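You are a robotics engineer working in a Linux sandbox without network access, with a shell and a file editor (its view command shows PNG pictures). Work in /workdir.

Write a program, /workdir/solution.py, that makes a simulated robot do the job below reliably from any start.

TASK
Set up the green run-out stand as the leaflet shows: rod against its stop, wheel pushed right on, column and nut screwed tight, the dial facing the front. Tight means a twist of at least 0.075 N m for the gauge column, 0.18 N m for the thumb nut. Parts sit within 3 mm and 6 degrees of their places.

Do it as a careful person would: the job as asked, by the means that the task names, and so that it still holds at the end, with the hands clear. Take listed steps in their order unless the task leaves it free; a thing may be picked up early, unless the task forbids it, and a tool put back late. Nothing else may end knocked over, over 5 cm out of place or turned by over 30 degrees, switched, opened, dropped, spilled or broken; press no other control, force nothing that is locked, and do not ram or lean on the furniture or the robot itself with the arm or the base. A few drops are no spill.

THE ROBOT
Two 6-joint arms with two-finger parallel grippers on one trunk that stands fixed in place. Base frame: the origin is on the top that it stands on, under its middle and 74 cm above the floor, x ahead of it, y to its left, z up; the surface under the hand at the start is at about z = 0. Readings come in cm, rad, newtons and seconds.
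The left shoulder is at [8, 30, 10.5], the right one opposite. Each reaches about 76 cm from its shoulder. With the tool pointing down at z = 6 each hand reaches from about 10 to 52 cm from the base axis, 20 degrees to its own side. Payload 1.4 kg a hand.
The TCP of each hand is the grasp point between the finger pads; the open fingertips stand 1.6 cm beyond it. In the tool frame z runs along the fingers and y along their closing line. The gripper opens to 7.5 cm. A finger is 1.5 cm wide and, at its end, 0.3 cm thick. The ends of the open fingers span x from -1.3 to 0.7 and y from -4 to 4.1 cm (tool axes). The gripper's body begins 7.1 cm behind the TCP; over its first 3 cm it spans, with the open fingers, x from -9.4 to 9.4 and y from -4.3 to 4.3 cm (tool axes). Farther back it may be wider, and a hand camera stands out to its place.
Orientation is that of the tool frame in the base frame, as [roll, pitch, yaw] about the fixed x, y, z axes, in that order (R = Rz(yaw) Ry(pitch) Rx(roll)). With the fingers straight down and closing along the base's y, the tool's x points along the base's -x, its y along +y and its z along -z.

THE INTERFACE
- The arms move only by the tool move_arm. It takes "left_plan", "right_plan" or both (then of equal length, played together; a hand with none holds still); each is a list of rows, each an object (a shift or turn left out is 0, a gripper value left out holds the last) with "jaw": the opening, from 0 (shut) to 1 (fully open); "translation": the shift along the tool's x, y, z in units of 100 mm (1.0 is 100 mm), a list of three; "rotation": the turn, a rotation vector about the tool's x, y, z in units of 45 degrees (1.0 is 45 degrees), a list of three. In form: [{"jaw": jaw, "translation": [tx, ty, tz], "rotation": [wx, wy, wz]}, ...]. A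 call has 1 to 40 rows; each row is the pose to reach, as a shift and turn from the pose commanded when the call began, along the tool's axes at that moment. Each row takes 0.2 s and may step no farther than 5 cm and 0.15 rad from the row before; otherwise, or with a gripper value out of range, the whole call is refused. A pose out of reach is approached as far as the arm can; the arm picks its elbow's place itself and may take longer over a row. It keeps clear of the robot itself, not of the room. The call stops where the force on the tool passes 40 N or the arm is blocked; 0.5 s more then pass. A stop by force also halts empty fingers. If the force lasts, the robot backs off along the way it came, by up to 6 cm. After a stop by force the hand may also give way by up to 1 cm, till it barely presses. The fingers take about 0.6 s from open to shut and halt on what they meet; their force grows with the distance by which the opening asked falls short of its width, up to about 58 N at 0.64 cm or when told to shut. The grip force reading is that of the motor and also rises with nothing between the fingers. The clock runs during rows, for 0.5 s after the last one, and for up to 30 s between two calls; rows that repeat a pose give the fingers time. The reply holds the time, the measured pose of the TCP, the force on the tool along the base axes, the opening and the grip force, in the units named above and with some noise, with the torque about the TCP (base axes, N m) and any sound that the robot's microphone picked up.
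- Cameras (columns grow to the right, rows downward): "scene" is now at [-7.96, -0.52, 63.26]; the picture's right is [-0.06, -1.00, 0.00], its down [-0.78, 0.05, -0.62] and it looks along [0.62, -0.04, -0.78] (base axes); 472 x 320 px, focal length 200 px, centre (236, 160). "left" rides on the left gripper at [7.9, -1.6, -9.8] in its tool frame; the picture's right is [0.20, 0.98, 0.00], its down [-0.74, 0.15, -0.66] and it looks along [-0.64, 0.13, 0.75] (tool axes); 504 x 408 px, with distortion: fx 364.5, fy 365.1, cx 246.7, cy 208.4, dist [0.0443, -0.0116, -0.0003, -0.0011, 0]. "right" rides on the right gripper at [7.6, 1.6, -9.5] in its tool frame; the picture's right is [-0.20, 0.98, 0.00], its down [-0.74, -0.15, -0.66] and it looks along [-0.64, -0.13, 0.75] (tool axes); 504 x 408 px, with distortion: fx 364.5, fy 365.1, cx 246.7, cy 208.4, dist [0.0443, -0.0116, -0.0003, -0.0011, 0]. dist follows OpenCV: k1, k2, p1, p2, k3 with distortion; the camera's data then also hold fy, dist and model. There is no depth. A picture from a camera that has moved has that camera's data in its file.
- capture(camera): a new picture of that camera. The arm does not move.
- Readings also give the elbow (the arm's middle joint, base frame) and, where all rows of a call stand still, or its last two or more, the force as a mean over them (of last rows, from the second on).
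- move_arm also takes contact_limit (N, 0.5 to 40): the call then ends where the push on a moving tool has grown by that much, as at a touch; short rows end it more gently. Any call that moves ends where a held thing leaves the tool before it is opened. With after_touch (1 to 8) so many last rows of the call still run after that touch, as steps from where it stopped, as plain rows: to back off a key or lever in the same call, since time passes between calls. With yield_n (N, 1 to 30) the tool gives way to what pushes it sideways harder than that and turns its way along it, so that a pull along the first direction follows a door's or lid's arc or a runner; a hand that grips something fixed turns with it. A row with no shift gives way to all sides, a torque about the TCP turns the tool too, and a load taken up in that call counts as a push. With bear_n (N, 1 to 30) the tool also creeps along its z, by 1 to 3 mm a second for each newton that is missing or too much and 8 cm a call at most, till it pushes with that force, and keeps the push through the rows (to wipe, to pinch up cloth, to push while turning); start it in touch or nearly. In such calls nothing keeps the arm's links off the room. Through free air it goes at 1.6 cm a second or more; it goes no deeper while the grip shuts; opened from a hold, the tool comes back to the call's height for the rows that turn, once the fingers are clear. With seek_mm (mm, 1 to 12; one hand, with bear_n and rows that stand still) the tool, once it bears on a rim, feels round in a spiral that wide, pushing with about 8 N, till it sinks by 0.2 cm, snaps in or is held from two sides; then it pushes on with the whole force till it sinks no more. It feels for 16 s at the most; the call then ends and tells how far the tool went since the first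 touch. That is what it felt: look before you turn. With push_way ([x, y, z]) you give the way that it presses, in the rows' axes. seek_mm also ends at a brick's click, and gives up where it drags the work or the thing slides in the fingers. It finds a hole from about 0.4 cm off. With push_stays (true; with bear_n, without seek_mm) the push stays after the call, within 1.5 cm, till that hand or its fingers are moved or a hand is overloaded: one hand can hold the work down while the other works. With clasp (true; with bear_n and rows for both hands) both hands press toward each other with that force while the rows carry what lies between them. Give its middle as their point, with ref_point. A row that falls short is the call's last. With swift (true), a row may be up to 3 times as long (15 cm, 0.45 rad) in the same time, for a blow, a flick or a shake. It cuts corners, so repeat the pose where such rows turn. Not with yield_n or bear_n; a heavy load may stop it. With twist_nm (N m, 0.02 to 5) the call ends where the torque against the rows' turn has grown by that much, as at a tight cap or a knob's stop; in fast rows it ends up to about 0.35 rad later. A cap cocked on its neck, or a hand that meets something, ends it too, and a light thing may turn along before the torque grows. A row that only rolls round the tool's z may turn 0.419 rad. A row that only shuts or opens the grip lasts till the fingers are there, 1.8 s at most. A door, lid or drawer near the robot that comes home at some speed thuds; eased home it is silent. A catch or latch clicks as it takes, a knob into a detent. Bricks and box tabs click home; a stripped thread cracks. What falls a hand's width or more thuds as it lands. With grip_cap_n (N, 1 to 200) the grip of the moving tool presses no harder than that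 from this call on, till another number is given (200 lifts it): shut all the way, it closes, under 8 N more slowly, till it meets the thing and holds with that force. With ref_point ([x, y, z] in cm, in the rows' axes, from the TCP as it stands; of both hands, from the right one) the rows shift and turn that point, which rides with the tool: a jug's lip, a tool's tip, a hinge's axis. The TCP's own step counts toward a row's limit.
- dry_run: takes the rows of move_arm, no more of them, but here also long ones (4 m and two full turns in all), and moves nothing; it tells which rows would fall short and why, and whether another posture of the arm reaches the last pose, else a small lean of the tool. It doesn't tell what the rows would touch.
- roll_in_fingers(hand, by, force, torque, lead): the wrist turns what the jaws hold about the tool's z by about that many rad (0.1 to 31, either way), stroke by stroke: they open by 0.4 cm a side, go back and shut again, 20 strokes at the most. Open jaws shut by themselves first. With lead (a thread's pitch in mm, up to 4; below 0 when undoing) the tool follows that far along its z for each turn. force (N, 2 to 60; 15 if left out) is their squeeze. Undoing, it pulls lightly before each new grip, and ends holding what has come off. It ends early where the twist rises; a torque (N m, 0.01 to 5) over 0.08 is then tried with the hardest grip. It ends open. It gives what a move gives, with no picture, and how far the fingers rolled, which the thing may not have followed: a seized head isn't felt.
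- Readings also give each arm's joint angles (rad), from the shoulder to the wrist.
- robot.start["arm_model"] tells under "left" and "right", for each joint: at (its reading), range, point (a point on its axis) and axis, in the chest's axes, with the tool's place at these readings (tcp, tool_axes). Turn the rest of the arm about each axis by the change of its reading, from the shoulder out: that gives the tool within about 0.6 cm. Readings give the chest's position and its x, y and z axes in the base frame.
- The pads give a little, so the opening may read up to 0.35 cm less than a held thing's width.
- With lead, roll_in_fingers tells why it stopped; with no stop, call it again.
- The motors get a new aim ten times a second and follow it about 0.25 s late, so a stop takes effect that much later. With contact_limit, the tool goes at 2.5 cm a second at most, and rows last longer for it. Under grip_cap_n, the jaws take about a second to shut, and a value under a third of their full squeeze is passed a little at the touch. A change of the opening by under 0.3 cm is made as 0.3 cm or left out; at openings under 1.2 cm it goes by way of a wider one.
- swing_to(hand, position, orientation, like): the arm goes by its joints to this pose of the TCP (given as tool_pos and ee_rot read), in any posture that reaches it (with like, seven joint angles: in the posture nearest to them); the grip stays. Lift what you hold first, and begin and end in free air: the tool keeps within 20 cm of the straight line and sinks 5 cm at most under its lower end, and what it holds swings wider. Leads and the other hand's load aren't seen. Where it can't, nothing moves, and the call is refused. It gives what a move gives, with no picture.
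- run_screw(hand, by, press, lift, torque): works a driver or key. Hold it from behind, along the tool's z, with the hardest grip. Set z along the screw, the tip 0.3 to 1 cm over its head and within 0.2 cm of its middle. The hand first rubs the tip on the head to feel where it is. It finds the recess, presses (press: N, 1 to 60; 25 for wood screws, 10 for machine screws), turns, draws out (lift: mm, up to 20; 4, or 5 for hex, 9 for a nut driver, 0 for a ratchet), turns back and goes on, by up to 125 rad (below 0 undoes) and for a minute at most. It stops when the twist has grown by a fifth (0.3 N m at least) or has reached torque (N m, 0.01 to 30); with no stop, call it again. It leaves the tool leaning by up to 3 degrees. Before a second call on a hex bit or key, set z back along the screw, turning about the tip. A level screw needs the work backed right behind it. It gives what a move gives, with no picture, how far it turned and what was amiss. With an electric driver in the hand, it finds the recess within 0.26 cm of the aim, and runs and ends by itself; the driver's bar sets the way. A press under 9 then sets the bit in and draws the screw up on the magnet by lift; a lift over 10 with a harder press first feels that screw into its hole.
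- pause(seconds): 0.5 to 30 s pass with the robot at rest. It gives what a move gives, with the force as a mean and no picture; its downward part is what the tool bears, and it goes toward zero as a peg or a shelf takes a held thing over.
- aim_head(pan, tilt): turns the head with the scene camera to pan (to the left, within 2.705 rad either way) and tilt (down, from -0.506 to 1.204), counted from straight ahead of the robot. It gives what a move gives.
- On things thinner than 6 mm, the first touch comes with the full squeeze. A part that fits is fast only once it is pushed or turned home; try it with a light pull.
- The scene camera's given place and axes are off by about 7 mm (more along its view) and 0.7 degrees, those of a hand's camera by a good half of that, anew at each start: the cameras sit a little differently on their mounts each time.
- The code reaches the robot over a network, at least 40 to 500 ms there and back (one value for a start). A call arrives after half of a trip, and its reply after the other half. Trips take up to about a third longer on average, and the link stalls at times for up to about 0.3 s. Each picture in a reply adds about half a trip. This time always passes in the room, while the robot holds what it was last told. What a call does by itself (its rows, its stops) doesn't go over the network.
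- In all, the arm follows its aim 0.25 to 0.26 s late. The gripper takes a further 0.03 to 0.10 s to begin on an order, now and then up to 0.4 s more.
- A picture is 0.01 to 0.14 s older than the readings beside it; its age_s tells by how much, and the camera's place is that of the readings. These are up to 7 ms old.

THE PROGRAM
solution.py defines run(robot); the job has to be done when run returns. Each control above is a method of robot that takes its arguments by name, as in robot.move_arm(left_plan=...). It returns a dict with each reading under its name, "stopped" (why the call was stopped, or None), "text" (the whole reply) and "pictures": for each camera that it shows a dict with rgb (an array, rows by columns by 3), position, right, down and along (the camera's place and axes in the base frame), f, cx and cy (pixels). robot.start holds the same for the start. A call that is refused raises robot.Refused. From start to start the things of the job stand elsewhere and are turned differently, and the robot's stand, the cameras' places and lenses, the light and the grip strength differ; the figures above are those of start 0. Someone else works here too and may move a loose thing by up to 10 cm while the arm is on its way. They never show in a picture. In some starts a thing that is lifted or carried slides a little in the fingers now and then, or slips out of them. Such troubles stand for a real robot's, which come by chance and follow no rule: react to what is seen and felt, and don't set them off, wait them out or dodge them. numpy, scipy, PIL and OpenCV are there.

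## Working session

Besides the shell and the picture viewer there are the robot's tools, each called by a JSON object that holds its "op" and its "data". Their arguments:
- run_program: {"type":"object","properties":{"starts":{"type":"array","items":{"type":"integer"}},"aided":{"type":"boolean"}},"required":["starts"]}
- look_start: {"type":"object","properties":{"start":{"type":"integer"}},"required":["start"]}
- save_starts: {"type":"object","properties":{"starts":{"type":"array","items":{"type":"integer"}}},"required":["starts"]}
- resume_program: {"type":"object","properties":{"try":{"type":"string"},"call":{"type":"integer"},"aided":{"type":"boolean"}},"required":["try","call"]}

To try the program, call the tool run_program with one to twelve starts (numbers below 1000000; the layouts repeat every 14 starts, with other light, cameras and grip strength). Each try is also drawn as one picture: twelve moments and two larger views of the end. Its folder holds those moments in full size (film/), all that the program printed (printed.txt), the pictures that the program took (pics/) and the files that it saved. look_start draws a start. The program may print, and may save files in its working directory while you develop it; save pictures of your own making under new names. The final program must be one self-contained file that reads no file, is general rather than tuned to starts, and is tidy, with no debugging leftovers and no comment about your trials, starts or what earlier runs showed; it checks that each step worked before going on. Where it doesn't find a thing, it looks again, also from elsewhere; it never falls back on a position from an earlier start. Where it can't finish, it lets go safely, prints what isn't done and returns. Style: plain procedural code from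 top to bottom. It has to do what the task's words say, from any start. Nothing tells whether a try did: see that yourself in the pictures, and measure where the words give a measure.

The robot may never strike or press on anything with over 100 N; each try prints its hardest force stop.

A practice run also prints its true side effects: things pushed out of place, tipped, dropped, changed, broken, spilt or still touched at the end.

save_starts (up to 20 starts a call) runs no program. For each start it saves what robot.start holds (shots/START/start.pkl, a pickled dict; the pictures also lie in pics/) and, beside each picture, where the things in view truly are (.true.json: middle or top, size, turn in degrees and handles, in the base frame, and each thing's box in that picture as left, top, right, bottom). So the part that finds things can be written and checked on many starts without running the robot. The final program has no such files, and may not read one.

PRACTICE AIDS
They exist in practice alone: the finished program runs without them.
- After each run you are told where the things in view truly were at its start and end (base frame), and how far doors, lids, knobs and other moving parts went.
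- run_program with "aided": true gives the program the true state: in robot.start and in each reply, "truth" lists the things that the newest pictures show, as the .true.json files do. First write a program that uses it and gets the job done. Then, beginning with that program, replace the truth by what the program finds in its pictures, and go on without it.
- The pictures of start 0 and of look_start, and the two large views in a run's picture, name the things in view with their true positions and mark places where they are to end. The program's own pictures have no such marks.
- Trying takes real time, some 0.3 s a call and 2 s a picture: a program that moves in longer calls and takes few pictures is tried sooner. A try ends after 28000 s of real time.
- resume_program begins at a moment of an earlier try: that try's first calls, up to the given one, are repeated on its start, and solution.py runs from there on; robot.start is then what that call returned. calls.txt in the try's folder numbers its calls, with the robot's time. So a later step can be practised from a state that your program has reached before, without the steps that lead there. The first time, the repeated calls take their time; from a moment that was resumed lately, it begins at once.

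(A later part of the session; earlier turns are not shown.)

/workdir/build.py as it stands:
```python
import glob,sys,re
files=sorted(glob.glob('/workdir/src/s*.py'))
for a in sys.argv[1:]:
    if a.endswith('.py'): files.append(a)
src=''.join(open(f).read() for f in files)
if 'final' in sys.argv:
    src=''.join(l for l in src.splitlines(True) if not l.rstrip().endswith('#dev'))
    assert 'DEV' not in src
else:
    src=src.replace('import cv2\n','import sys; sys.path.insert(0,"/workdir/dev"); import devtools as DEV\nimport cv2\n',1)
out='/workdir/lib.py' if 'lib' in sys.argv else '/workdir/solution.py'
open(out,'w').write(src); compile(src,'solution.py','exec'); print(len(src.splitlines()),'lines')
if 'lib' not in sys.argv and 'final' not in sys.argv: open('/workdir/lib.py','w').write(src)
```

```bash
cd /workdir; cat src/s8a*.py src/s9*.py
```

```text
# ---------------------------------------------------------------- planning grips
# A grip is the pose of a part in the tool's frame.

SPINS = turn(Z, around(24))
CORNERS = [(0.59, 0, 1.6), (-0.45, 0, 1.6), (-9.4, 0, -5.2), (10.7, 0, -8.6)]  # of the fingers and the camera
SPARE, STAND_OFF = 1.4, 4.5  # how much wider than a part the fingers open, and from how far they close in


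def part(name, pinches, alike, seat, depth, on="stand", screwed=0.0):
    """How a part is handled.

    A pinch is a point, the axis along which the fingers close on it, the width there and a cost. The poses
    in alike make no difference. The part sinks by depth onto its seat, a pose in the frame of what it sits on.
    """
    grips, widths, costs = [], [], []
    for point, axis, width, cost in pinches:
        across = np.eye(3)[abs(axis).argmin()]
        centre = frame(np.array([np.cross(axis, across), axis, across]).T, point)
        for flip in (SAME, turn(Z, np.pi))[:1 if len(alike) >= len(SPINS) else 2]:
            for x, z, shallow in ((0, 1.3, 1.1), (-0.05, 1.15, 0.7), (-0.1, 0.95, 0.4), (-0.2, 0.55, 0.15), (-0.3, -0.1, 0)):
                grips += list(at(x, 0, z) @ turn(Y, around(36)) @ flip @ inv(centre))
                widths += [width] * 36
                costs += [cost + shallow] * 36
    grips, widths, costs = np.array(grips), np.array(widths), np.array(costs)
    palm = np.r_[LINK_BALLS[6], LINK_BALLS[6] @ MIRROR]
    fingers = gaps(KIND[name]["form"], apply(inv(grips), finger_balls(widths)), FINGER_BALLS[:, 3]).min(1)
    free = (fingers > -0.1) & (gaps(KIND[name]["form"], apply(inv(grips), palm[:, :3]), palm[:, 3]).min(1) > 0.5)
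    return {"grips": grips[free], "widths": widths[free], "costs": costs[free], "alike": np.array(alike),
            "seat": seat, "depth": depth, "on": on, "screwed": screwed}


def either_end(height):
    return np.r_[SPINS, SPINS @ at(0, 0, height) @ FLIP]


VEE_PINCHES = [((0, 0, 2), Y, 2.6, 0), ((0, 0, 2.4), X, 5.6, 0.4)]
PART = {name: part(name, *details) for name, details in {
    "vee": (VEE_PINCHES, SPINS[::12], at(0, 7, PLATE), 0.92),
    "second vee": (VEE_PINCHES, SPINS[::12], at(0, -7, PLATE), 0.92),
    "stop": ([((0, 0, 3.2), Y, 1.58, 0), ((0, 0, 4.2), Y, 1.58, 0.2)], SPINS, at(0, 13.35, 2.23), 1.5),
    "rod": ([((0, 0, z), Y, 1.2, abs(z - 11.3) / 2) for z in (11.3, 10, 12.6)], SPINS, at(0, 12.55, 5.85) @ UPRIGHT, 1.6),
    "wheel": ([((0, 0, 0), Y, 4, 0)], either_end(0), at(0, 0, 22.4), 2.5, "rod"),
    "column": ([((0, 0, z), Y, 1.2, z / 20) for z in (3.2, 4.6, 5.6, 6.4, 7.2)] + [((0, 0, 1.1), Y, 2.6, 0.2)],
               SPINS, at(7, 0, PLATE), 1.22, "stand", 0.075),
    "sleeve": ([((0, 0, 2.5), Y, 2.56, 0), ((0, 0, 3.9), Y, 2.56, 0.1), ((0, 0, 1.1), Y, 2.56, 0.1)],
               either_end(5), at(7, 0, 4.4), 8.0),
    "arm": ([((x, 0, 0.7), Y, 2.2, abs(x + 1) / 4) for x in (-1, -3.2, 1.5)] + [((-1.5, 0, 0.7), Z, 1.4, 0)],
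            [SAME, at(0, 0, 1.4) @ FLIP], at(7, 0, 9.4), 3.0),
    "nut": ([((0, 0, 0.8), Y, 2.8, 0), ((0, 0, 0.8), Z, 1.6, 0)], either_end(1.6), at(7, 0, 10.8), 1.6, "stand", 0.18),
    "dial": ([((0, 0, 0), apply(turn(X, angle), Y), 5.25, abs(angle) / 2) for angle in (-0.9, -0.68, -0.4, 0, 0.4, 0.68, 0.9)]
             + [((0, y, z), X, 2, 0.1) for y, z in ((0, 0.8), (1.2, 0), (-1.2, 0))]
             + [((0, 0, -4), apply(turn(Z, angle), Y), 0.78, 4) for angle in (-1.3, -0.26, 0, 0.26, 1.3, 1.57)],
             [SAME], at(-7, 0, 4.6), 4.3, "arm"),
}.items()}
DONE, TIGHT = [], []  # the parts that are in place, and those that have been screwed tight


def goal_of(name):
    """Where a part belongs, and the direction from which it goes there."""
    pose = WHERE[PART[name]["on"]] @ PART[name]["seat"]
    if name == "dial":
        pose = at(pose[0, 3], pose[1, 3], PART["arm"]["seat"][2, 3] + PART[name]["seat"][2, 3])
    return pose, pose[:3, 2] if name == "wheel" else Z


def options(hand, name, poses, lift, costs, grips=None, without=(), most=500):
    """Add to the costs of grips that of holding a part at the best of some poses; gives the tool's poses too.

    The hand has to come and go along its fingers, and to move with the part by lift.
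    A grip that is given, being already made, may use up some of the margins.
    """
    slack = 0.2 if grips else 0
    grips, widths = grips or (PART[name]["grips"], PART[name]["widths"])
    openings = np.minimum(widths + SPARE, OPEN)
    costs = np.reshape(costs, (len(grips), -1)) + np.zeros(len(poses))
    grip, pose = np.nonzero(np.isfinite(costs))
    tools = poses[pose] @ inv(grips)[grip]
    lowest = apply(tools, CORNERS)[..., 2] - abs(tools[:, 2, 1:2]) * (openings[grip, None] / 2 + (0.3, 0.3, 2.4, 0))
    keep = (lowest.min(1) + slack > 0.05) & (tools[:, 2, 2] < 0.3 + slack)
    grip, pose, tools, free, postures = grip[keep], pose[keep], tools[keep], np.ones(keep.sum()), np.zeros((keep.sum(), 0, 6))
    for up, back in ((0, 0), (1, 0), (0, 1), (0.5, 0), (0, 0.5)):
        q = joints_for(hand, at(*up * lift) @ tools @ at(0, 0, -back * STAND_OFF))
        free = np.minimum(free, leeway(hand, q) + slack / 5)
        postures = np.concatenate([postures, q[:, None]], 1)
        grip, pose, tools, postures, free = (each[free > 0.04] for each in (grip, pose, tools, postures, free))
    cost = costs[grip, pose] + 0.1 / free + 1.2 * (1 + tools[:, 2, 2]) + (length(tools[:, :2, 3] - ARM[hand]["base"][:2, 3]) / 58) ** 4
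    best = np.argsort(cost + RANDOM.uniform(0, 3, len(cost)))[:most]
    room, bodies = np.full(len(best), 3.0), furniture((name, *without))
    for stage, jaws in ((0, openings), (0, widths), (1, widths), (2, openings), (3, widths), (4, openings)):
        if len(best):
            room = np.minimum(room, clearance(hand, postures[best, stage], jaws[grip[best]], bodies, shun=False) + slack)
            best, room = best[room > 0.08], room[room > 0.08]
    cost[best] += 0.3 / (room + 0.1)
    best = best[np.argsort(-cost[best])]
    totals, chosen = np.full(len(grips), np.inf), np.tile(SAME, (len(grips), 1, 1))
    totals[grip[best]], chosen[grip[best]] = cost[best], tools[best]
    return totals, chosen


def spins(hand, name, tools, widths, without):
    """How far the tool can turn round a part's seat from each of some poses, clockwise and back."""
    goal = goal_of(name)[0]
    turned = goal @ SPINS @ inv(goal) @ tools[:, None]
    free = leeway(hand, joints_for(hand, turned)) > 0.04
    if free.any():
        fingers = apply(turned[free], finger_balls(widths + 1)[np.nonzero(free)[0]])
        free[free] = gaps(furniture((name, *without)), fingers, FINGER_BALLS[:, 3], 0.5).min(1) > 0.05
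    return np.array([-np.cumprod(free[:, :0:-1], 1).sum(1), np.cumprod(free[:, 1:], 1).sum(1)]) * 2 * np.pi / len(SPINS)


def seat_options(hand, name, costs, grips=None, without=()):
    """The options for putting a part in its place. The dial may go in turned, and screws want room to turn."""
    goal, way = goal_of(name)
    lift = way * (PART[name]["depth"] + 1.5)
    if name == "dial":
        turned = abs(untwist(SPINS)[:, 5])
        return options(hand, name, goal @ SPINS, lift, costs[:, None] + 0.6 * (turned + (turned > 0)), grips, without, 1200)
    totals, tools = options(hand, name, goal @ PART[name]["alike"], lift, costs, grips, without)
    if PART[name]["screwed"]:
        some, widths = np.isfinite(totals), grips[1] if grips else PART[name]["widths"]
        least, most = spins(hand, name, tools[some], widths[some], without)
        totals[some] += 12 * (1 + tools[some, 2, 2]) + 4 / (most - least + 0.25) - 2
    return totals, tools


def swivel_costs(hand, costs, tools):
    """Add to the costs of grips on the dial in its hole for what they would leave it off the front."""
    some, wanted = np.isfinite(costs), to_front()[:, None]
    left = abs(wanted - np.clip(wanted, *spins(hand, "dial", tools[some], PART["dial"]["widths"][some], ()))).min(0)
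    costs[some] += 3 * left
    return costs


def to_front():
    """The turns that would make the dial face the front, the shortest first."""
    return untwist(inv(WHERE["dial"]) @ goal_of("dial")[0])[5] + 2 * np.pi * np.array([0, -1, 1])


STEADY = {"vee": (0, 1), "second vee": (0, 1), "stop": (1,), "rod": (0,), "wheel": (1,), "column": (0, 0, 1), "sleeve": (0,),
          "arm": (0, 1), "nut": (0,), "dial": (0, 0, 1, 1, 2, 3)}  # the rests in which a part may be left
LIFT = 3.5 * Z
PITCH = 0.125


def free_places(name, count):
    """Poses in which a part can be put down for a while, well away from all else and mostly between the arms."""
    thing, middle = KIND[name], (ARM["left"]["base"] + ARM["right"]["base"])[:2, 3] / 2
    spots = np.r_[RANDOM.uniform((8, -18), (26, 18), (4 * count, 2)), RANDOM.uniform((8, -45), (40, 45), (6 * count, 2))]
    rests = np.array(thing["rests"])[RANDOM.choice(STEADY[name], len(spots))]
    poses = at(*(middle + RANDOM.permutation(spots)).T) @ turn(Z, RANDOM.uniform(0, 2 * np.pi, len(spots))) @ rests
    points = thing["hull"][::len(thing["hull"]) // 30 + 1]
    room = gaps(furniture((name,)), apply(poses, points), 0, 4.5).min(1)
    poses = poses[np.argsort(-room, kind="stable")[:min(count, (room > 3).sum())]]
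    if name == "column":
        ledges = at(*grid([6.5, 9], [-13, -10.5, 10.5, 13], [PLATE]).T)
        poses = np.r_[poses, ledges[gaps(furniture((name, "stand")), apply(ledges, points), 0).min(1) > 2]]
    return poses


def rested(name, pose, play=0.0):
    """A pose set level in the rest that it is near; if it is about on the table, within play of that."""
    middle = KIND[name]["middle"]
    for rest in KIND[name]["rests"]:
        offset = pose @ inv(rest)
        level = turn(Z, np.arctan2(offset[1, 0], offset[0, 0])) @ rest
        shift = apply(pose, middle) - apply(level, middle)
        if offset[2, 2] > np.cos(0.07):
            return at(*shift[:2], np.clip(shift[2], -play, play) if shift[2] < 0.45 else shift[2]) @ level
    return pose


def likest(name, pose, other):
    """Of the poses that make no difference to a part, the one nearest to another."""
    poses = pose @ PART[name]["alike"]
    pose = poses[length(untwist(inv(poses) @ other)[:, 3:]).argmin()]
    return pose @ turn(Z, untwist(inv(pose) @ other)[5] * (len(poses) >= len(SPINS)))


def spun(name, pose, other):
    """The same, but the dial may be turned in its hole too."""
    return pose @ turn(Z, untwist(inv(pose) @ other)[5]) if name == "dial" else likest(name, pose, other)


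def misfit(name, pose, other):
    """By how many cm and rad two poses of a part differ."""
    pose = likest(name, pose, other)
    middle = KIND[name]["hull"].mean(0)
    return length(apply(pose, middle) - apply(other, middle)), length(untwist(inv(pose) @ other)[3:])


def engaged(name):
    """Whether a part is on its pin, in its hole or on its thread, however far."""
    if PART[name]["on"] not in ["stand"] + DONE:
        return False
    goal, way = goal_of(name)
    pose = spun(name, WHERE[name], goal)
    height = (pose - goal)[:3, 3] @ way
    return (length((pose - goal)[:3, 3] - height * way) < 0.45 and -0.6 < height < PART[name]["depth"] - 0.4
            and length(untwist(inv(goal) @ pose)[3:]) < 0.12)


def pick_options(hand, name, without=()):
    poses = rested(name, WHERE[name]) @ PART[name]["alike"]
    return options(hand, name, poses, LIFT * (not engaged(name)), PART[name]["costs"], without=without, most=1200)


def cheapest(hand, costs, tools, place=None, extra=0):
    best = costs.argmin()
    return {"cost": costs[best] + extra, "hand": hand, "grip": best, "tool": tools[best], "place": place}


def plan(name, aside=False, without=()):
    """The cheapest way to move a part on: its cost, the hand, the grip, the tool's pose and a place on the table.

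    Without a place the part goes straight to its seat; else it is put down there to be gripped anew.
    """
    costs, alike = PART[name]["costs"], PART[name]["alike"]
    picks = {hand: pick_options(hand, name, without) for hand in SIDE}
    if name == "dial" and engaged(name):
        return min((cheapest(hand, swivel_costs(hand, *picks[hand]), picks[hand][1]) for hand in SIDE), key=lambda each: each["cost"])
    plans = [cheapest(hand, seat_options(hand, name, totals, without=without)[0], tools, extra=np.inf if aside else 0)
             for hand, (totals, tools) in picks.items()]
    if min(each["cost"] for each in plans) > 5.5 and not engaged(name):
        seats = {hand: seat_options(hand, name, costs, without=without)[0] for hand in SIDE}
        for place in free_places(name, 24):
            after = min(options(hand, name, place @ alike, LIFT, seats[hand], None, without, 40)[0].min() for hand in SIDE)
            plans += [cheapest(hand, options(hand, name, place @ alike, 2 * Z, totals, None, without, 40)[0], tools, place,
                               min(after, 12 + length(place[:2, 3]) / 10) + 1 + 6 * (name == "dial" and abs(place[2, 0]) < 0.5)) for hand, (totals, tools) in picks.items()]
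    return min(plans, key=lambda each: each["cost"])


# ---------------------------------------------------------------- the job

def survey():
    """Calibrate the arms and find everything on the table."""
    shots = find_stand()
    for hand in SIDE:
        learn_arm(hand, shots)
        sweep(hand, shots, table_points(), 10)
        park(hand)
    for attempt in range(2):
        for name in FIXTURES + ("vee", "second vee", "stop", "wheel", "rod", "sleeve", "nut", "dial", "arm", "column"):
            if name not in WHERE:
                score, pose = detect(name, shots)
                DEV.say("found", name, score, pose is not None and untwist(pose))  #dev
                if score > 0.55 * KIND[name]["sure"]:
                    WHERE[name] = pose
        if "leaflet" in WHERE:
            WHERE.pop("unknown", None)
        if attempt or all(name in WHERE for name in FIXTURES + tuple(PART)):
            break
        more = []
        for hand in SIDE:
            sweep(hand, more, table_points(), 10)
            park(hand)
        shots += more
    DEV.keep("survey", shots=shots)  #dev


def loose(but):
    return [name for name in PART if name in WHERE and name not in DONE and name != but]


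def touches(name, poses, other, margin):
    """Whether a part at any of some poses comes within a margin of another thing."""
    return gaps(solids(KIND[other]["form"], WHERE[other]), apply(poses, KIND[name]["hull"]), 0).min() < margin


def lying_on(name):
    """The loose parts that a part would run into if it were lifted."""
    lifted = at(0, 0, np.linspace(1, LIFT[2], 6)) @ WHERE[name]
    return [other for other in loose(name) if touches(name, lifted, other, 0)
            and marks(other)[:, 2].mean() > marks(name)[:, 2].mean()]


def in_the_way(name):
    """The loose parts that lie on the stand, or where a part has to pass to its seat."""
    goal, way = goal_of(name)
    passing = at(*np.outer(np.linspace(0, PART[name]["depth"] + 2, 5), way).T) @ goal
    return [other for other in loose(name) if touches(name, passing, other, 1)
            or (touches(other, WHERE[other], "stand", 0.3) and marks(other)[:, 2].mean() > PLATE)]


def shut_in(name):
    """Whether a loose part can be taken now, but not once the parts before it are in place."""
    now, order = dict(WHERE), list(PART)
    for earlier in order[:order.index(name)]:
        WHERE[earlier] = goal_of(earlier)[0]
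    later = min(pick_options(hand, name, order[order.index(name):])[0].min() for hand in SIDE)
    WHERE.clear()
    WHERE.update(now)
    return later == np.inf and min(pick_options(hand, name, order)[0].min() for hand in SIDE) < np.inf


def in_place(name):
    """Whether a part was last seen in its place; the wheel's is on a rod that is against the stop."""
    goal = PART["rod"]["seat"] @ PART[name]["seat"] if name == "wheel" else goal_of(name)[0]
    shift, angle = misfit(name, WHERE[name], goal)
    DEV.say("in place?", name, shift, angle)  #dev
    return shift < 0.24 and angle < 0.08 and (name in TIGHT or not PART[name]["screwed"])


def move(name, aside=False, waiting=()):
    """Bring a part to its place, or just aside, after whatever hinders that; the waiting parts stay."""
    for attempt in range(9):
        try:
            look(name)
            if not aside and in_place(name):
                return
            hindering = lying_on(name) + ([] if aside else in_the_way(name))
            step = plan(name, aside)
            DEV.say("plan", name, aside, hindering, step["cost"], step["hand"], untwist(step["tool"]), step["place"] is not None and untwist(step["place"]))  #dev
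            if step["cost"] == np.inf and not hindering:
                hindering = [other for other in loose(name) if touches(name, WHERE[name], other, 2.9)
                             and plan(name, aside, (other,))["cost"] < np.inf]
            hindering = [other for other in hindering if other not in waiting]
            if hindering:
                move(hindering[0], True, (name, *waiting))
                continue
            if step["cost"] == np.inf:
                raise Trouble(f"no hand can get at the {name}")
            pick(name, step)
            if step["place"] is not None:
                put_down(step["hand"], name, step["place"])
                if aside:
                    return
                continue
            insert(step["hand"], name)
            if PART[name]["screwed"]:
                screw(step["hand"], name)
            if name == "dial":
                swivel(step["hand"])
            release(step["hand"])
        except Trouble as trouble:
            print(f"Trying again: {trouble}.")
            DEV.say("trouble", trouble)  #dev
            for hand in SIDE:
                let_go(hand)
    raise Trouble(f"the {name} could not be moved where it should go")


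def assemble():
    for name in PART:
        if name in WHERE and name not in DONE and shut_in(name):
            move(name, True)
    for name in PART:
        if name not in DONE:
            move(name)
            DONE.append(name)
            DEV.keep(name)  #dev


def run(robot):
    robot = DEV.start(robot, globals())  #dev
    begin(robot)
    try:
        survey()
        assemble()
        print("The stand is set up.")
    except Trouble as trouble:
        print(f"Stopped, as {trouble}. Not done: {', '.join(name for name in PART if name not in DONE)}.")
    for hand in SIDE:
        try:
            let_go(hand)
            park(hand)
        except Trouble as trouble:
            print(f"The {hand} arm stays where it is, as {trouble}.")
```

```bash
cd /workdir; cat src/s8b*.py; cat dev/devtools.py tmp/lg.sh tmp/sub.py dev/main_r.py
```

```text
# ---------------------------------------------------------------- looking at parts

CAMERA_SPREAD = np.array([0.3, 0.3, 0.3, 0.006, 0.006, 0.006])  # how far a camera may be from where the joints put it


def marks(name, pose=None):
    """A few points on a thing."""
    hull = KIND[name]["hull"]
    return apply(WHERE[name] if pose is None else pose, hull[::len(hull) // 40 + 1])


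def face(hand, points, without, shots=(), near=19, steep=0.5, lowest=11.5):
    """Take a camera to where it shows some points well, from another side than some shots; whether it got there."""
    set_errors(hand, ARM[hand]["errors"])
    middle, offers = points.mean(0), []
    shrink = np.linalg.inv(np.linalg.cholesky(np.cov(points.T) + 4 * np.eye(3)))  # a view along a long thing adds little
    for far in (near + 9, near + 22):
        for q in viewpoints(hand, middle, near, far, steep, lowest, OPEN):
            view = pretend(hand, q, ARM[hand]["shot"], OPEN)
            way = view["camera"][:3, 3] - middle
            side = min([1] + [length(np.cross(unit(shrink @ way), unit(shrink @ (shot["camera"][:3, 3] - middle)))) for shot in shots])
            seen = in_sight(view, points, screens(view, without)).mean()
            offers.append((seen ** 2 * (0.2 + side) / length(way) / (12 + length(q - ARM[hand]["q"])), q))
        if len(offers) > 20:
            break
    return any(travel(hand, q, jaw=OPEN) for _, q in sorted(offers, key=lambda offer: -offer[0])[:5])


def anchor(shot, without=()):
    """Fix a shot's camera on the stand and the parts in place, as far as they show, and trim the arm to it."""
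    seen = inv(shot["camera"])
    terms = [(shot, KIND[name]["form"], lambda x, pose=seen @ WHERE[name]: inv(twist(x)) @ pose, screens(shot, (name,)))
             for name in ["stand"] + DONE if name not in without]
    steps = np.r_[np.zeros((1, 6)), RANDOM.normal(0, 1, (700, 6)) * CAMERA_SPREAD]
    scores, counts = zip(*[agreement(shot, form, place(steps), bodies, 2) for _, form, place, bodies in terms])
    start = steps[(np.dot(counts, scores) - 0.3 * length(steps / CAMERA_SPREAD) ** 2).argmax()]
    x, _, good, counts = fit(terms, CAMERA_SPREAD / 2, (5, 4, 3, 2), start)
    DEV.say("anchor", shot["hand"], x, good, counts)  #dev
    if good.sum() > max(40, 0.55 * counts.sum()):
        shot["camera"] = shot["camera"] @ twist(x)
        ARM[shot["hand"]]["foot"] = shot["camera"] @ seen @ ARM[shot["hand"]]["foot"]
    return shot


def close_shots(name, near):
    """Two shots of the place where a thing was last seen, by the nearer hand if it can."""
    shots = []
    for hand in sorted(SIDE, key=lambda hand: length(ARM[hand]["base"][:3, 3] - marks(name).mean(0))):
        if len(shots) < 2:
            park(OTHER[hand])
        while len(shots) < 2 and face(hand, marks(name), (name,), shots, near):
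            shots.append(anchor(snap(hand), (name,)))
    return shots


def look(name):
    """Find a part anew: where it was, else round there, else anywhere on the table."""
    enough = 0.72 * KIND[name]["sure"]
    for reach in (14, 25, 100, 100, 100):
        shots, score, pose, middle = [], 0, None, (0, 0)
        if name in WHERE:
            shots, middle = close_shots(name, 19), marks(name).mean(0)[:2]
            score, pose = identify(name, shots, [rested(name, WHERE[name], 0.2)])
            DEV.say("look", name, score, untwist(pose), misfit(name, pose, WHERE[name]))  #dev
            if score > enough + 0.12:
                WHERE[name] = pose
                return
            shots += close_shots(name, 33) if reach > 14 else []
        if reach > 25 or name not in WHERE:
            reach = 100
            for hand in SIDE:
                park(OTHER[hand])
                sweep(hand, shots, table_points(), 12)
        other, found = detect(name, shots, middle, reach)
        DEV.say("search", name, reach, other)  #dev
        if score > max(enough, other - 0.03):
            WHERE[name] = pose
            return
        if other > 0.8 * enough:
            WHERE[name] = found
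    raise Trouble(f"the {name} is nowhere to be seen")


def measure(hand):
    """Find how a part sits in the fingers, with the other camera too if that watches; gives its likeness."""
    arm, name = ARM[hand], ARM[hand]["holds"]
    shots = [anchor(snap(each)) for each in [hand] + [OTHER[hand]] * arm["watched"]]
    views = [(shot, screens(shot, (name,))) for shot in shots]
    sight = turn(Y, -0.68)  # its z runs along the hand camera's view, which tells little of depth
    held, grips = tool(hand) @ sight, [inv(sight) @ arm["grip"]] * 2
    spread = np.array([0.2, 0.05, 0.2, 0.01, 0.05, 0.01]) * (1 if arm["watched"] else np.array([1, 1, 0.08, 1, 0.15, 1]))
    for size, blur in ((2.5, 2), (0.8, 1)):
        steps = RANDOM.normal(0, size, (600, 6)) * spread * RANDOM.uniform(0, 1.3, (600, 1))
        steps[0] = 0
        grips[1] = twist(steps[match(name, views, held @ twist(steps) @ grips[1], blur).argmax()]) @ grips[1]
    found = []
    for grip, doubt in zip(grips, (0, 0.04)):
        terms = [(shot, KIND[name]["form"], lambda x, seen=inv(shot["camera"]) @ held: seen @ twist(x) @ grip, bodies)
                 for shot, bodies in views]
        x, _, good, counts = fit(terms, spread, (4, 3, 2, 2))
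        found.append((match(name, views, (held @ twist(x) @ grip)[None], 0)[0] - doubt, sight @ twist(x) @ grip))
        DEV.say("measure", name, found[-1][0], untwist(found[-1][1] @ inv(arm["grip"])), good, counts)  #dev
    score, arm["grip"] = max(found, key=lambda each: each[0])
    WHERE[name] = tool(hand) @ arm["grip"]
    DEV.say("held", name, untwist(WHERE[name]))  #dev
    return score


# ---------------------------------------------------------------- picking up and putting down

def reach(hand, poses, jaw=None):
    """Take the tool to the first of some poses, with the other arm out of the way of them all."""
    set_errors(hand, ARM[hand]["errors"])
    ARM[hand]["booked"] = list(joints_for(hand, np.array(poses)))
    park(OTHER[hand])
    if not travel(hand, ARM[hand]["booked"][0], jaw):
        raise Trouble(f"the {hand} arm finds no free way")


def shut(hand, name):
    """Shut the fingers and check that they hold the part."""
    arm = ARM[hand]
    set_jaw(hand, 0)
    DEV.say("gripped", name, arm["opening"], arm["width"])  #dev
    if abs(arm["opening"] - arm["width"] + 0.15) > 0.4:
        raise Trouble(f"the fingers did not close on the {name}")
    arm["holds"] = name


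def pick(name, step):
    """Take a part as planned and lift it, unless it is already on its pin."""
    hand, grip, width = step["hand"], PART[name]["grips"][step["grip"]], PART[name]["widths"][step["grip"]]
    arm, pose, lift = ARM[hand], step["tool"], not engaged(name)
    reach(hand, [pose @ at(0, 0, -STAND_OFF), pose], min(width + SPARE, OPEN))
    shot = anchor(snap(hand), (name,))
    views, seen = [(shot, screens(shot, (name,)))], rested(name, WHERE[name], 0.2)
    if in_sight(shot, marks(name), views[0][1]).mean() > 0.2:
        seen = refine(name, views, seen, 0.2, level=True)
        score, (shift, angle) = match(name, views, seen[None], 0)[0], misfit(name, seen, WHERE[name])
        DEV.say("stand-off", name, score, shift, angle, untwist(seen))  #dev
        if score < 0.55 * KIND[name]["sure"] or shift > 0.9 or angle > 0.2:
            raise Trouble(f"the {name} is not where it was")
    WHERE[name] = likest(name, seen, pose @ grip)
    pose = WHERE[name] @ inv(grip)
    arm.update(width=width, source=WHERE[name], close=True, watched=False)
    settle(hand, pose @ at(0, 0, -2.8), 0.15)
    settle(hand, pose, 0.1, step=0.7)
    shut(hand, name)
    arm["grip"] = twist(untwist(inv(tool(hand)) @ pose) * (1, 0, 1, 0, 1, 0)) @ grip
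    WHERE[name] = tool(hand) @ arm["grip"]
    if lift:
        glide(hand, at(*LIFT) @ pose, 0.7)


def release(hand):
    """Open the fingers and draw them back."""
    arm = ARM[hand]
    pose = tool(hand)
    drive(hand, list(np.linspace(arm["aim"], arm["q"], 6)[1:]), pressing=True)
    arm["holds"] = None
    set_jaw(hand, min(arm["width"] + SPARE, OPEN))
    arm["aim"] = arm["q"]
    arm.update(booked=[], close=False)
    glide(hand, pose @ at(0, 0, -STAND_OFF), 0.7)


def held(hand):
    return ARM[hand]["grip"][None], np.array([ARM[hand]["width"]])


def hover(hand, name):
    """Hold a part just off its seat and measure it there with both cameras; gives its pose when seated."""
    arm, (goal, way) = ARM[hand], goal_of(name)
    if engaged(name):
        goal = spun(name, goal, WHERE[name])
    else:
        costs, (pose,) = seat_options(hand, name, np.zeros(1), held(hand))
        if costs[0] == np.inf:
            raise Trouble(f"the {name} cannot be put in place as it is held")
        goal = spun(name, goal, pose @ arm["grip"])
        reach(hand, [at(*way * (PART[name]["depth"] + 1.5)) @ pose, pose, pose @ at(0, 0, -STAND_OFF)])
    shots = [pretend(hand, arm["q"], arm["shot"])]
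    arm["watched"] = face(OTHER[hand], np.r_[marks(name), marks(name, goal)], (name,), shots, 16, 0.25, 7)
    if measure(hand) < 0.5 * KIND[name]["sure"]:
        raise Trouble(f"the {name} has shifted in the fingers")
    return goal


def height_of(hand, goal, way):
    return (WHERE[ARM[hand]["holds"]] - goal)[:3, 3] @ way


def lower(hand, goal, way, depth):
    """Lower a held part on its way to a goal till it is stopped; gives the height at which that is.

    While the part is more than depth from the goal, what the joints lag is made up for.
    """
    arm = ARM[hand]
    seated, bias, waits = goal @ inv(arm["grip"]), np.zeros(6), 3
    asked = height = height_of(hand, goal, way)
    while asked > -0.7 and height - asked < 0.7:
        astray = length((WHERE[arm["holds"]] - goal)[:3, 3] - way * height)
        step = np.clip(abs(height - depth) / 2, 0.35, 1)
        if depth + 0.1 < height < depth + 0.55 and astray > 0.07 and waits:
            step, waits = 0.03, waits - 1
        heights = np.linspace(asked, asked - step, 4)[1:]
        drive(hand, list(joints_for(hand, at(*np.outer(heights, way).T) @ seated) + bias), pressing=True)
        asked, height = heights[-1], height_of(hand, goal, way)
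        DEV.say("lower", asked, height, WHERE[arm["holds"]][:3, 3] - goal[:3, 3], untwist(WHERE[arm["holds"]] @ inv(goal))[3:])  #dev
        if height > depth + 0.1:
            bias += 0.6 * (joints_for(hand, at(*way * height) @ seated) - arm["q"])
    return height


def press(hand, goal, way, least):
    """Push a held part home, keeping it straight, with more and more force but at least some; gives its height."""
    arm, bias, force = ARM[hand], np.zeros(6), 0
    height = height_of(hand, goal, way)
    while force < least or (height > 0.1 and force < 30):
        force += 1.5 + force / 6
        q = joints_for(hand, at(*way * height) @ goal @ inv(arm["grip"]))
        bias += 0.5 * (q - arm["q"])
        aim = q + bias + strain(hand, q, WHERE[arm["holds"]][:3, 3], -way * force)
        lag = untwist(inv(tool(hand)) @ tool_at(hand, aim))
        if length(lag[:3]) > 6.5 or length(lag[3:]) > 0.27:
            break
        if drive(hand, list(np.linspace(arm["aim"], aim, 4)[1:]), pressing=True)["stopped"]:
            break
        height = height_of(hand, goal, way)
        DEV.say("press", force, height, WHERE[arm["holds"]][:3, 3] - goal[:3, 3], untwist(WHERE[arm["holds"]] @ inv(goal))[3:], bias)  #dev
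    return height


def insert(hand, name):
    """Put a held part on its seat, or on its thread. The rod is laid down short of its stop and then pushed."""
    arm, way, depth = ARM[hand], goal_of(name)[1], PART[name]["depth"]
    seat = hover(hand, name)
    goal = at(0, -0.3) @ seat if name == "rod" else seat
    for attempt in range(5):
        if attempt or not engaged(name):
            settle(hand, at(*way * (depth + 1.2)) @ goal @ inv(arm["grip"]), 0.15)
        if attempt:
            measure(hand)
        height = lower(hand, goal, way, depth)
        DEV.say("inserted", name, attempt, height)  #dev
        if height < depth - 0.4 and PART[name]["screwed"]:
            return
        if height < depth - 0.15 and not PART[name]["screwed"]:
            height = press(hand, goal, way, 7 if name == "wheel" else 0)
        if height < 0.2:
            if name == "rod":
                press(hand, seat, -Y, 2)
            return
    glide(hand, at(*way * (depth + 2)) @ goal @ inv(arm["grip"]), 0.7)
    raise Trouble(f"the {name} does not go in")


def turning(hand, pose, angles):
    """The joint angles that turn a held part from a pose about the upright through its origin."""
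    centre = at(*pose[:3, 3])
    return joints_for(hand, centre @ turn(Z, angles) @ inv(centre) @ pose @ inv(ARM[hand]["grip"]))


def stroke(hand, pose):
    """Clear the other arm away; gives how far a held part can then be turned from a pose, clockwise and back."""
    arm, angles = ARM[hand], np.arange(-100, 101) * 0.05
    postures = turning(hand, pose, angles)
    free = leeway(hand, postures) > 0.05
    arm["booked"] = list(postures[free][::10])
    park(OTHER[hand])
    free &= clearance(hand, postures, arm["width"] + 1, furniture((arm["holds"],))) > 0.05
    free[1:] &= abs(np.diff(postures, axis=0)).max(1) < 0.15
    return angles[100 - np.cumprod(free[99::-1]).sum()], angles[100 + np.cumprod(free[101:]).sum()]


def swivel(hand):
    """Turn the dial in its hole towards the front, as far as this grip allows."""
    pose, wanted = spun("dial", goal_of("dial")[0], WHERE["dial"]), to_front()
    if abs(wanted[0]) > 0.02:
        possible = np.clip(wanted, *stroke(hand, pose))
        angle = possible[abs(wanted - possible).argmin()]
        DEV.say("swivel", wanted, angle)  #dev
        drive(hand, list(np.linspace(ARM[hand]["aim"], ARM[hand]["q"], 4)[1:]))
        drive(hand, turning(hand, pose, np.linspace(0, angle, int(abs(angle) / 0.08) + 2)[1:]), pressing=True)


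def screw(hand, name):
    """Turn a held part that rests on its thread clockwise, stroke by stroke, till it stays hard to turn."""
    arm, goal = ARM[hand], likest(name, goal_of(name)[0], WHERE[name])
    height = height_of(hand, goal, Z)
    last, first = stroke(hand, at(0, 0, height) @ goal)
    DEV.say("stroke", first, last)  #dev
    if first - last < 0.6:
        raise Trouble(f"there is no room to turn the {name}")
    angle, turned, hard, twists, axis = 0, 0, 0, [0.08] * 3, inv(tool(hand)) @ goal
    while hard < 2:
        pose = at(0, 0, height) @ goal
        if angle - last < 0.1:
            back = turning(hand, pose, np.linspace(angle, first, 12))
            drive(hand, back[[0, 0]], pressing=True)
            arm["holds"] = None
            set_jaw(hand, arm["width"] + 1)
            arm["aim"] = arm["q"]
            drive(hand, back[1:])
            settle(hand, tool_at(hand, back[-1]), 0.12)
            shut(hand, name)
            angle, axis = first, inv(tool(hand)) @ goal
        step = min(0.15 if hard else max(0.3, 1.5 * height), angle - last)
        path = turning(hand, pose, np.linspace(angle, angle - step, 4)[1:])
        drive(hand, path + strain(hand, path[-1], pose[:3, 3], -2 * Z), pressing=True)
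        angle, turned, height = angle - step, turned + step, max(height - step * PITCH / (2 * np.pi), 0)
        lag = untwist(tool(hand) @ inv(tool_at(hand, path[-1])))[5]
        twists.append((2 * STIFFNESS[5] * lag + arm["torque"][2]) / 3)
        grown, astray = twists[-1] - np.median(twists), length((tool(hand) @ axis - goal)[:2, 3])
        hard = hard + 1 if grown > 0.05 + 0.9 * PART[name]["screwed"] else 0
        DEV.say("turn", turned, angle, "twist", twists[-1], grown, lag, arm["torque"][2], "astray", astray, height, arm["opening"], [DEV.S["truth"].get(name, {}).get(k) for k in ("yaw", "foot_top_z")])  #dev
        if astray > 0.6 and max(twists[-4:]) - np.median(twists) > PART[name]["screwed"]:
            break  # it rolls in the fingers, so it is as tight as they can make it
        if astray > 0.6 or turned > 60:
            raise Trouble(f"the {name} does not get tight")
    TIGHT.append(name)


def put_down(hand, name, place):
    """Leave a held part on the table."""
    arm = ARM[hand]
    costs, tools = options(hand, name, place @ PART[name]["alike"], 2 * Z, np.zeros(1), held(hand))
    if costs[0] == np.inf:
        raise Trouble(f"the {name} cannot be put down as it is held")
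    goal = tools[0] @ arm["grip"]
    reach(hand, [at(0, 0, 2) @ tools[0], tools[0]])
    measure(hand)
    settle(hand, at(0, 0, 1.5) @ goal @ inv(arm["grip"]), 0.2)
    lower(hand, goal, Z, 0.3)
    release(hand)


def let_go(hand):
    """Free a hand after trouble. What it holds is left on its pin, on a free spot or where it came from."""
    arm, name = ARM[hand], ARM[hand]["holds"]
    for place in [*free_places(name, 24), arm["source"]] if name and not engaged(name) else []:
        try:
            if arm["holds"]:
                put_down(hand, name, place)
        except Trouble as trouble:
            DEV.say("let go", trouble)  #dev
            continue
    if arm["close"]:
        release(hand)
    arm["booked"] = []
import sys, os, pickle, time, numpy as np, cv2
np.set_printoptions(precision=3,suppress=True,linewidth=200)
G={}; S=dict(calls=0,t=0,pics=0,truth={},log=None)
SHORT={'dowelled vee block':'vee','end stop':'stop','test rod':'rod','turning wheel':'wheel','height sleeve':'sleeve','gauge arm':'arm','dial gauge':'dial','gauge column':'column','thumb nut':'nut','cradle board':'cradle','gauge board':'board','leaflet':'leaflet'}
def base(ARM):
    l,r=(ARM[h]['foot'][:3,3] for h in ('left','right')); y=l-r; y[2]=0; y/=np.linalg.norm(y); x=np.cross(y,[0,0,1]); B=np.eye(4); B[:3,0]=x; B[:3,1]=y; B[:2,3]=((l+r)/2-6*x)[:2]; return B
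def true_box(t,B):
    a=np.radians(t['yaw']); M=np.eye(4); M[:2,:2]=[[np.cos(a),-np.sin(a)],[np.sin(a),np.cos(a)]]; M[:3,3]=t['centre']; return B@M
def say(*a):
    print(f"[{S['calls']} {S['t']:.0f}s cpu{time.process_time():.0f}]",*[round(float(x),3) if isinstance(x,(float,np.floating)) else x for x in a],file=S['log'] or sys.stdout,flush=True)
class Proxy:
    def __init__(s,r): s._r=r; s.start=r.start; s.Refused=r.Refused; note(r.start)
    def __getattr__(s,k):
        f=getattr(s._r,k)
        def call(**kw):
            r=f(**kw); S['calls']+=1; note(r); return r
        return call
def note(r):
    S['t']=r.get('time',S['t']); S['reply']={k:v for k,v in r.items() if k!='pictures'}
    vees=[]
    for t in r.get('truth') or []:
        k=SHORT.get(t['name'],t['name'])
        if k=='vee': vees.append(t)
        else: S['truth'][k]=t
    d=lambda t,k: np.linalg.norm(np.subtract(t['centre'],S['truth'][k]['centre'])) if k in S['truth'] else 8
    if len(vees)==2: S['truth']['vee'],S['truth']['vee2']=vees
    elif vees: S['truth'][min(('vee','vee2'),key=lambda k:d(vees[0],k))]=vees[0]
    if r.get('truth'): S['now']=r['truth']
def start(robot,g):
    G.update(g); S['log']=open('log.txt','w'); return Proxy(robot)
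def shot(s):
    S['pics']+=1; s['n']=S['calls']; s['truth']=S.get('now')
    os.makedirs('shots',exist_ok=True)
    pickle.dump(({k:v for k,v in s.items() if k!='images'},dict(G['WHERE']),slim(),list(G.get('DONE',[]))),open(f"shots/{S['calls']:04d}.pkl",'wb'))
def slim(): return {h:{k:v for k,v in a.items() if k not in('views','shot')} for h,a in G['ARM'].items()}
def moved(h,path,r):
    A=G['ARM'][h]; t=G['tool'](h); m=G['untwist'](G['inv'](t)@G['tool_at'](h,path[-1])); extra=[l for l in r['text'].split('\n') if not l.startswith(('time','left_','right_','chest','head','left joints','right joints'))]
    say(' mv',h[0],len(path),t[:3,3].round(2),'lag',(t[:3,:3]@m[:3]).round(2),(t[:3,:3]@m[3:]),'F',A['force'],'T',A['torque'],'w',A['opening'],r[h+'_gripper_force'],r['stopped'] or '',*extra)
def keep(tag,**kw):
    for s in kw.get('shots',[]): s['images']={}
    for a in G['ARM'].values():
        if 'shot' in a: a['shot']['images']={}
    pickle.dump(dict(kw,DONE=G.get('DONE'),TIGHT=G.get('TIGHT'),ARM=G['ARM'],WHERE=G['WHERE'],calls=S['calls'],truth=S['truth']),open(tag+'.pkl','wb')); say('kept',tag)

def load(path):
    D=pickle.load(open('/workdir/runs/'+path+'.pkl','rb')); G['ARM'].update(D['ARM']); [a.setdefault('booked',[]) for a in G['ARM'].values()]; [G['set_errors'](h,a['errors']) for h,a in G['ARM'].items()]; G['WHERE'].clear(); G['WHERE'].update(D['WHERE']); S['calls']=D['calls']; G['DONE'][:]=D.get('DONE') or []; G['TIGHT'][:]=D.get('TIGHT') or []; [a.setdefault('close',bool(a['holds'])) for a in G['ARM'].values()]; [G['ARM'][s['hand']].setdefault('shot',s) for s in D.get('shots',[])]; S['truth']=dict(D['truth'],**S['truth']); return D
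#!/bin/bash
# lg.sh run from to [keep-pattern]
f=$(ls -d /workdir/runs/$1* | head -1); tail -4 $f/printed.txt
awk -v a=${2:-0} -v b=${3:-99999} '{n=substr($1,2)+0} n>=a && n<=b' $f/log.txt | grep -v "${4:- mv \|candidate\|match\|\] stand \|calibrated\|sweep\|anchor}" | sed 's/np.float64//g; s/\(\.[0-9][0-9][0-9]\)[0-9]*/\1/g; s/ cpu[0-9]*//; s/  */ /g' | cut -c1-${W:-170}
def sub(f,a,b,n=1):
    import glob
    f=glob.glob('/workdir/src/'+f+'*')[0] if not f.endswith('.py') else f
    s=open(f).read(); assert s.count(a)>=1,(f,a); assert n==0 or s.count(a)==1,('many',f,a); open(f,'w').write(s.replace(a,b))

def run(robot):
    robot = DEV.start(robot, globals()); LINK['robot'] = robot
    DEV.load(open('/workdir/tmp/resume.txt').read().strip())
    try:
        assemble()
        print("The stand is set up.")
    except Trouble as trouble:
        print(trouble)
    for hand in SIDE:
        let_go(hand); park(hand)
```

```bash
cd /workdir; python build.py; du -sh runs; df -h . | tail -1; nproc
```

```text
1934 lines
2.7G	runs
/dev/vda        252G  4.2G   77G   6% /
2
```

{"op": "run_program", "data": {"starts": [1,2,3,4,5], "aided": true}}

```text
start 1: the program ran to its end; ended at 1781 s after 853 calls; force stops 0; side effects: none; picture: runs/032_start1/film.png
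truly, at the start (base frame, cm): dowelled vee block middle [17.0, 8.3, 2.3], turned 19.0 degrees; dowelled vee block middle [15.3, 20.5, 2.3], turned 17.0 degrees; end stop middle [41.6, -22.6, 3.7], turned -122.0 degrees; test rod middle [43.2, 38.0, 3.2], turned -101.0 degrees; turning wheel middle [35.8, 35.4, 4.2], turned -101.0 degrees; height sleeve middle [7.8, -15.4, 2.5], turned 155.0 degrees; gauge arm middle [20.0, -5.7, 0.7], turned -12.0 degrees; dial gauge middle [51.4, -35.6, 2.6], turned 23.0 degrees; gauge column middle [29.8, -28.3, 1.0], turned 42.0 degrees; thumb nut middle [28.2, -17.7, 0.8], turned -93.0 degrees; gauge board middle [44.9, -24.7, 2.8], turned -122.0 degrees; cradle board middle [39.8, 38.7, 1.6], turned -101.0 degrees; leaflet middle [61.4, 11.0, 13.3], turned -89.0 degrees
truly, at the end (base frame, cm): dowelled vee block middle [30.0, 13.5, 4.5], turned 90.0 degrees; dowelled vee block middle [30.0, -0.5, 4.5], turned -90.0 degrees; end stop middle [30.0, 20.0, 4.9], turned -110.0 degrees; test rod middle [30.0, 7.2, 5.9], turned -90.0 degrees; turning wheel middle [30.1, -3.2, 5.8], turned -90.0 degrees; gauge arm middle [36.0, 6.5, 10.1], turned -90.0 degrees; dial gauge middle [51.4, -35.6, 2.6], turned 23.0 degrees; thumb nut middle [37.0, 6.5, 12.4], turned -50.0 degrees; gauge board middle [45.0, -24.7, 2.8], turned -122.0 degrees; cradle board middle [39.5, 38.8, 1.6], turned -101.0 degrees; leaflet middle [61.4, 11.0, 13.3], turned -89.0 degrees
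Trying again: the fingers did not close on the second vee.
Trying again: the fingers did not close on the second vee.
Trying again: the fingers did not close on the second vee.
Trying again: the fingers did not close on the second vee.
Trying again: the fingers did not close on the second vee.
Trying again: the left arm finds no free way.
Trying again: the nut does not go in.
Trying again: no hand can get at the nut.
Trying again: no hand can get at the nut.
Trying again: no hand can get at the nut.
Trying again: no hand can get at the nut.
Trying again: no hand can get at the nut.
Trying again: no hand can get at the nut.
Trying again: no hand can get at the nut.
Stopped, as the nut could not be moved where it should go. Not done: nut, dial.

start 2: the program ran to its end; ended at 458 s after 176 calls; force stops 0; side effects: none; picture: runs/032_start2/film.png
truly, at the start (base frame, cm): dowelled vee block middle [54.0, 42.7, 2.3], turned 150.0 degrees; dowelled vee block middle [15.8, 49.3, 2.3], turned 4.0 degrees; end stop middle [29.2, -22.0, 3.7], turned -86.0 degrees; test rod middle [39.3, 44.8, 3.2], turned -83.0 degrees; turning wheel middle [33.2, 40.0, 4.2], turned -83.0 degrees; height sleeve middle [31.0, -30.1, 2.5], turned -89.0 degrees; gauge arm middle [43.1, -0.8, 0.7], turned -1.0 degrees; dial gauge middle [37.8, -12.3, 1.0], turned -136.0 degrees; gauge column middle [12.0, -6.7, 0.9], turned 172.0 degrees; thumb nut middle [22.3, -15.1, 0.8], turned -105.0 degrees; gauge board middle [33.2, -21.7, 2.8], turned -86.0 degrees; cradle board middle [35.9, 44.4, 1.6], turned -83.0 degrees; leaflet middle [56.9, 10.6, 13.3], turned -90.0 degrees
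truly, at the end (base frame, cm): dowelled vee block middle [62.7, 44.9, 2.3], turned 143.0 degrees; dowelled vee block middle [25.0, 18.5, 4.5], turned -90.0 degrees; end stop middle [29.2, -22.0, 3.7], turned -86.0 degrees; test rod middle [39.3, 44.8, 3.2], turned -83.0 degrees; turning wheel middle [33.2, 40.0, 4.2], turned -83.0 degrees; height sleeve middle [31.0, -30.1, 2.5], turned -89.0 degrees; gauge arm middle [43.1, -0.8, 0.7], turned -1.0 degrees; dial gauge middle [37.8, -12.3, 1.0], turned -136.0 degrees; gauge column middle [12.0, -6.7, 0.9], turned 172.0 degrees; thumb nut middle [22.3, -15.1, 0.8], turned -105.0 degrees; gauge board middle [33.2, -21.7, 2.8], turned -86.0 degrees; cradle board middle [35.9, 44.4, 1.6], turned -83.0 degrees; leaflet middle [56.9, 10.6, 13.3], turned -90.0 degrees
Trying again: no hand can get at the vee.
Trying again: the second vee is not where it was.
Trying again: no hand can get at the second vee.
Trying again: no hand can get at the second vee.
Trying again: no hand can get at the second vee.
Trying again: no hand can get at the second vee.
Trying again: no hand can get at the second vee.
Trying again: no hand can get at the second vee.
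Trying again: no hand can get at the second vee.
Trying again: no hand can get at the second vee.
Stopped, as the second vee could not be moved where it should go. Not done: second vee, stop, rod, wheel, column, sleeve, arm, nut, dial.

start 3: the program ran to its end; ended at 1707 s after 895 calls; force stops 0; side effects: none; picture: runs/032_start3/film.png
truly, at the start (base frame, cm): dowelled vee block middle [13.5, 11.9, 2.3], turned 40.0 degrees; dowelled vee block middle [14.9, 20.2, 2.3], turned -67.0 degrees; end stop middle [44.4, -34.4, 3.6], turned -121.0 degrees; test rod middle [41.0, 27.9, 3.2], turned -72.0 degrees; turning wheel middle [35.9, 22.0, 4.2], turned -72.0 degrees; height sleeve middle [41.2, -41.9, 2.5], turned 176.0 degrees; gauge arm middle [12.2, -10.2, 0.7], turned -139.0 degrees; dial gauge middle [47.8, -6.7, 1.4], turned 111.0 degrees; gauge column middle [18.7, -34.5, 0.9], turned -140.0 degrees; thumb nut middle [19.7, -19.5, 0.8], turned -73.0 degrees; cradle board middle [37.7, 26.8, 1.6], turned -72.0 degrees; gauge board middle [46.5, -32.3, 2.8], turned -75.0 degrees; leaflet middle [62.7, -3.5, 13.3], turned -89.0 degrees
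truly, at the end (base frame, cm): dowelled vee block middle [30.0, 3.5, 4.5], turned 90.0 degrees; dowelled vee block middle [30.0, -10.5, 4.5], turned -90.0 degrees; end stop middle [30.0, 9.9, 4.9], turned -50.0 degrees; test rod middle [30.0, -2.8, 5.9], turned -90.0 degrees; turning wheel middle [30.0, -13.3, 5.8], turned -90.0 degrees; height sleeve middle [37.0, -3.5, 6.9], turned -176.0 degrees; gauge arm middle [35.9, -3.5, 10.1], turned -90.0 degrees; dial gauge middle [30.0, -3.4, 12.0], turned -89.0 degrees; gauge column middle [37.0, -3.5, 7.3], turned -73.0 degrees; thumb nut middle [37.0, -3.5, 11.6], turned -12.0 degrees; cradle board middle [37.7, 26.9, 1.6], turned -72.0 degrees; gauge board middle [46.5, -32.3, 2.8], turned -75.0 degrees
Trying again: the vee is not where it was.
Trying again: the fingers did not close on the second vee.
Trying again: the fingers did not close on the second vee.
The stand is set up.

start 4: the program ran to its end; ended at 682 s after 288 calls; force stops 0; side effects: none; picture: runs/032_start4/film.png
truly, at the start (base frame, cm): test rod middle [47.4, 11.9, 3.2], turned -101.0 degrees; leaflet middle [56.4, -28.6, 13.3], turned -88.0 degrees; cradle board middle [44.0, 12.5, 1.6], turned -101.0 degrees
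truly, at the end (base frame, cm): dowelled vee block middle [30.0, -16.5, 4.5], turned -90.0 degrees; dowelled vee block middle [30.0, -30.5, 4.5], turned 90.0 degrees; test rod middle [33.4, -62.3, 0.6], turned -91.0 degrees; dial gauge middle [22.7, -63.5, 1.0], turned -20.0 degrees; gauge column middle [27.7, -54.6, 5.1], turned -104.0 degrees; thumb nut middle [19.5, -36.2, 0.8], turned -104.0 degrees; leaflet middle [56.4, -28.6, 13.3], turned -88.0 degrees; cradle board middle [44.0, 12.5, 1.6], turned -101.0 degrees; gauge board middle [43.0, -58.6, 2.8], turned -110.0 degrees
Trying again: the fingers did not close on the vee.
Trying again: the right arm finds no free way.
Trying again: no hand can get at the rod.
Trying again: no hand can get at the rod.
Trying again: no hand can get at the rod.
Trying again: no hand can get at the rod.
Trying again: no hand can get at the rod.
Trying again: no hand can get at the rod.
Trying again: no hand can get at the rod.
Trying again: no hand can get at the rod.
Stopped, as the rod could not be moved where it should go. Not done: rod, wheel, column, sleeve, arm, nut, dial.

start 5: the program ran to its end; ended at 788 s after 295 calls; force stops 0; side effects: none; picture: runs/032_start5/film.png
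truly, at the start (base frame, cm): end stop middle [45.1, -21.8, 3.6], turned 141.0 degrees; test rod middle [40.9, 47.1, 3.2], turned -115.0 degrees; gauge board middle [47.1, -22.9, 2.8], turned -104.0 degrees; cradle board middle [37.7, 48.5, 1.6], turned -115.0 degrees; leaflet middle [60.0, 5.8, 13.3], turned -93.0 degrees
truly, at the end (base frame, cm): dowelled vee block middle [30.0, 18.5, 4.5], turned -90.0 degrees; dowelled vee block middle [30.0, 4.5, 4.5], turned 90.0 degrees; test rod middle [30.0, 12.0, 5.9], turned -90.0 degrees; cradle board middle [37.7, 48.5, 1.6], turned -115.0 degrees; leaflet middle [60.0, 5.8, 13.3], turned -93.0 degrees
Trying again: the left arm finds no free way.
Trying again: no hand can get at the rod.
Trying again: no hand can get at the rod.
Trying again: no hand can get at the rod.
Trying again: no hand can get at the rod.
Trying again: no hand can get at the rod.
Trying again: no hand can get at the rod.
Trying again: no hand can get at the rod.
Trying again: no hand can get at the rod.
Stopped, as the rod could not be moved where it should go. Not done: rod, wheel, column, sleeve, arm, nut, dial.
```

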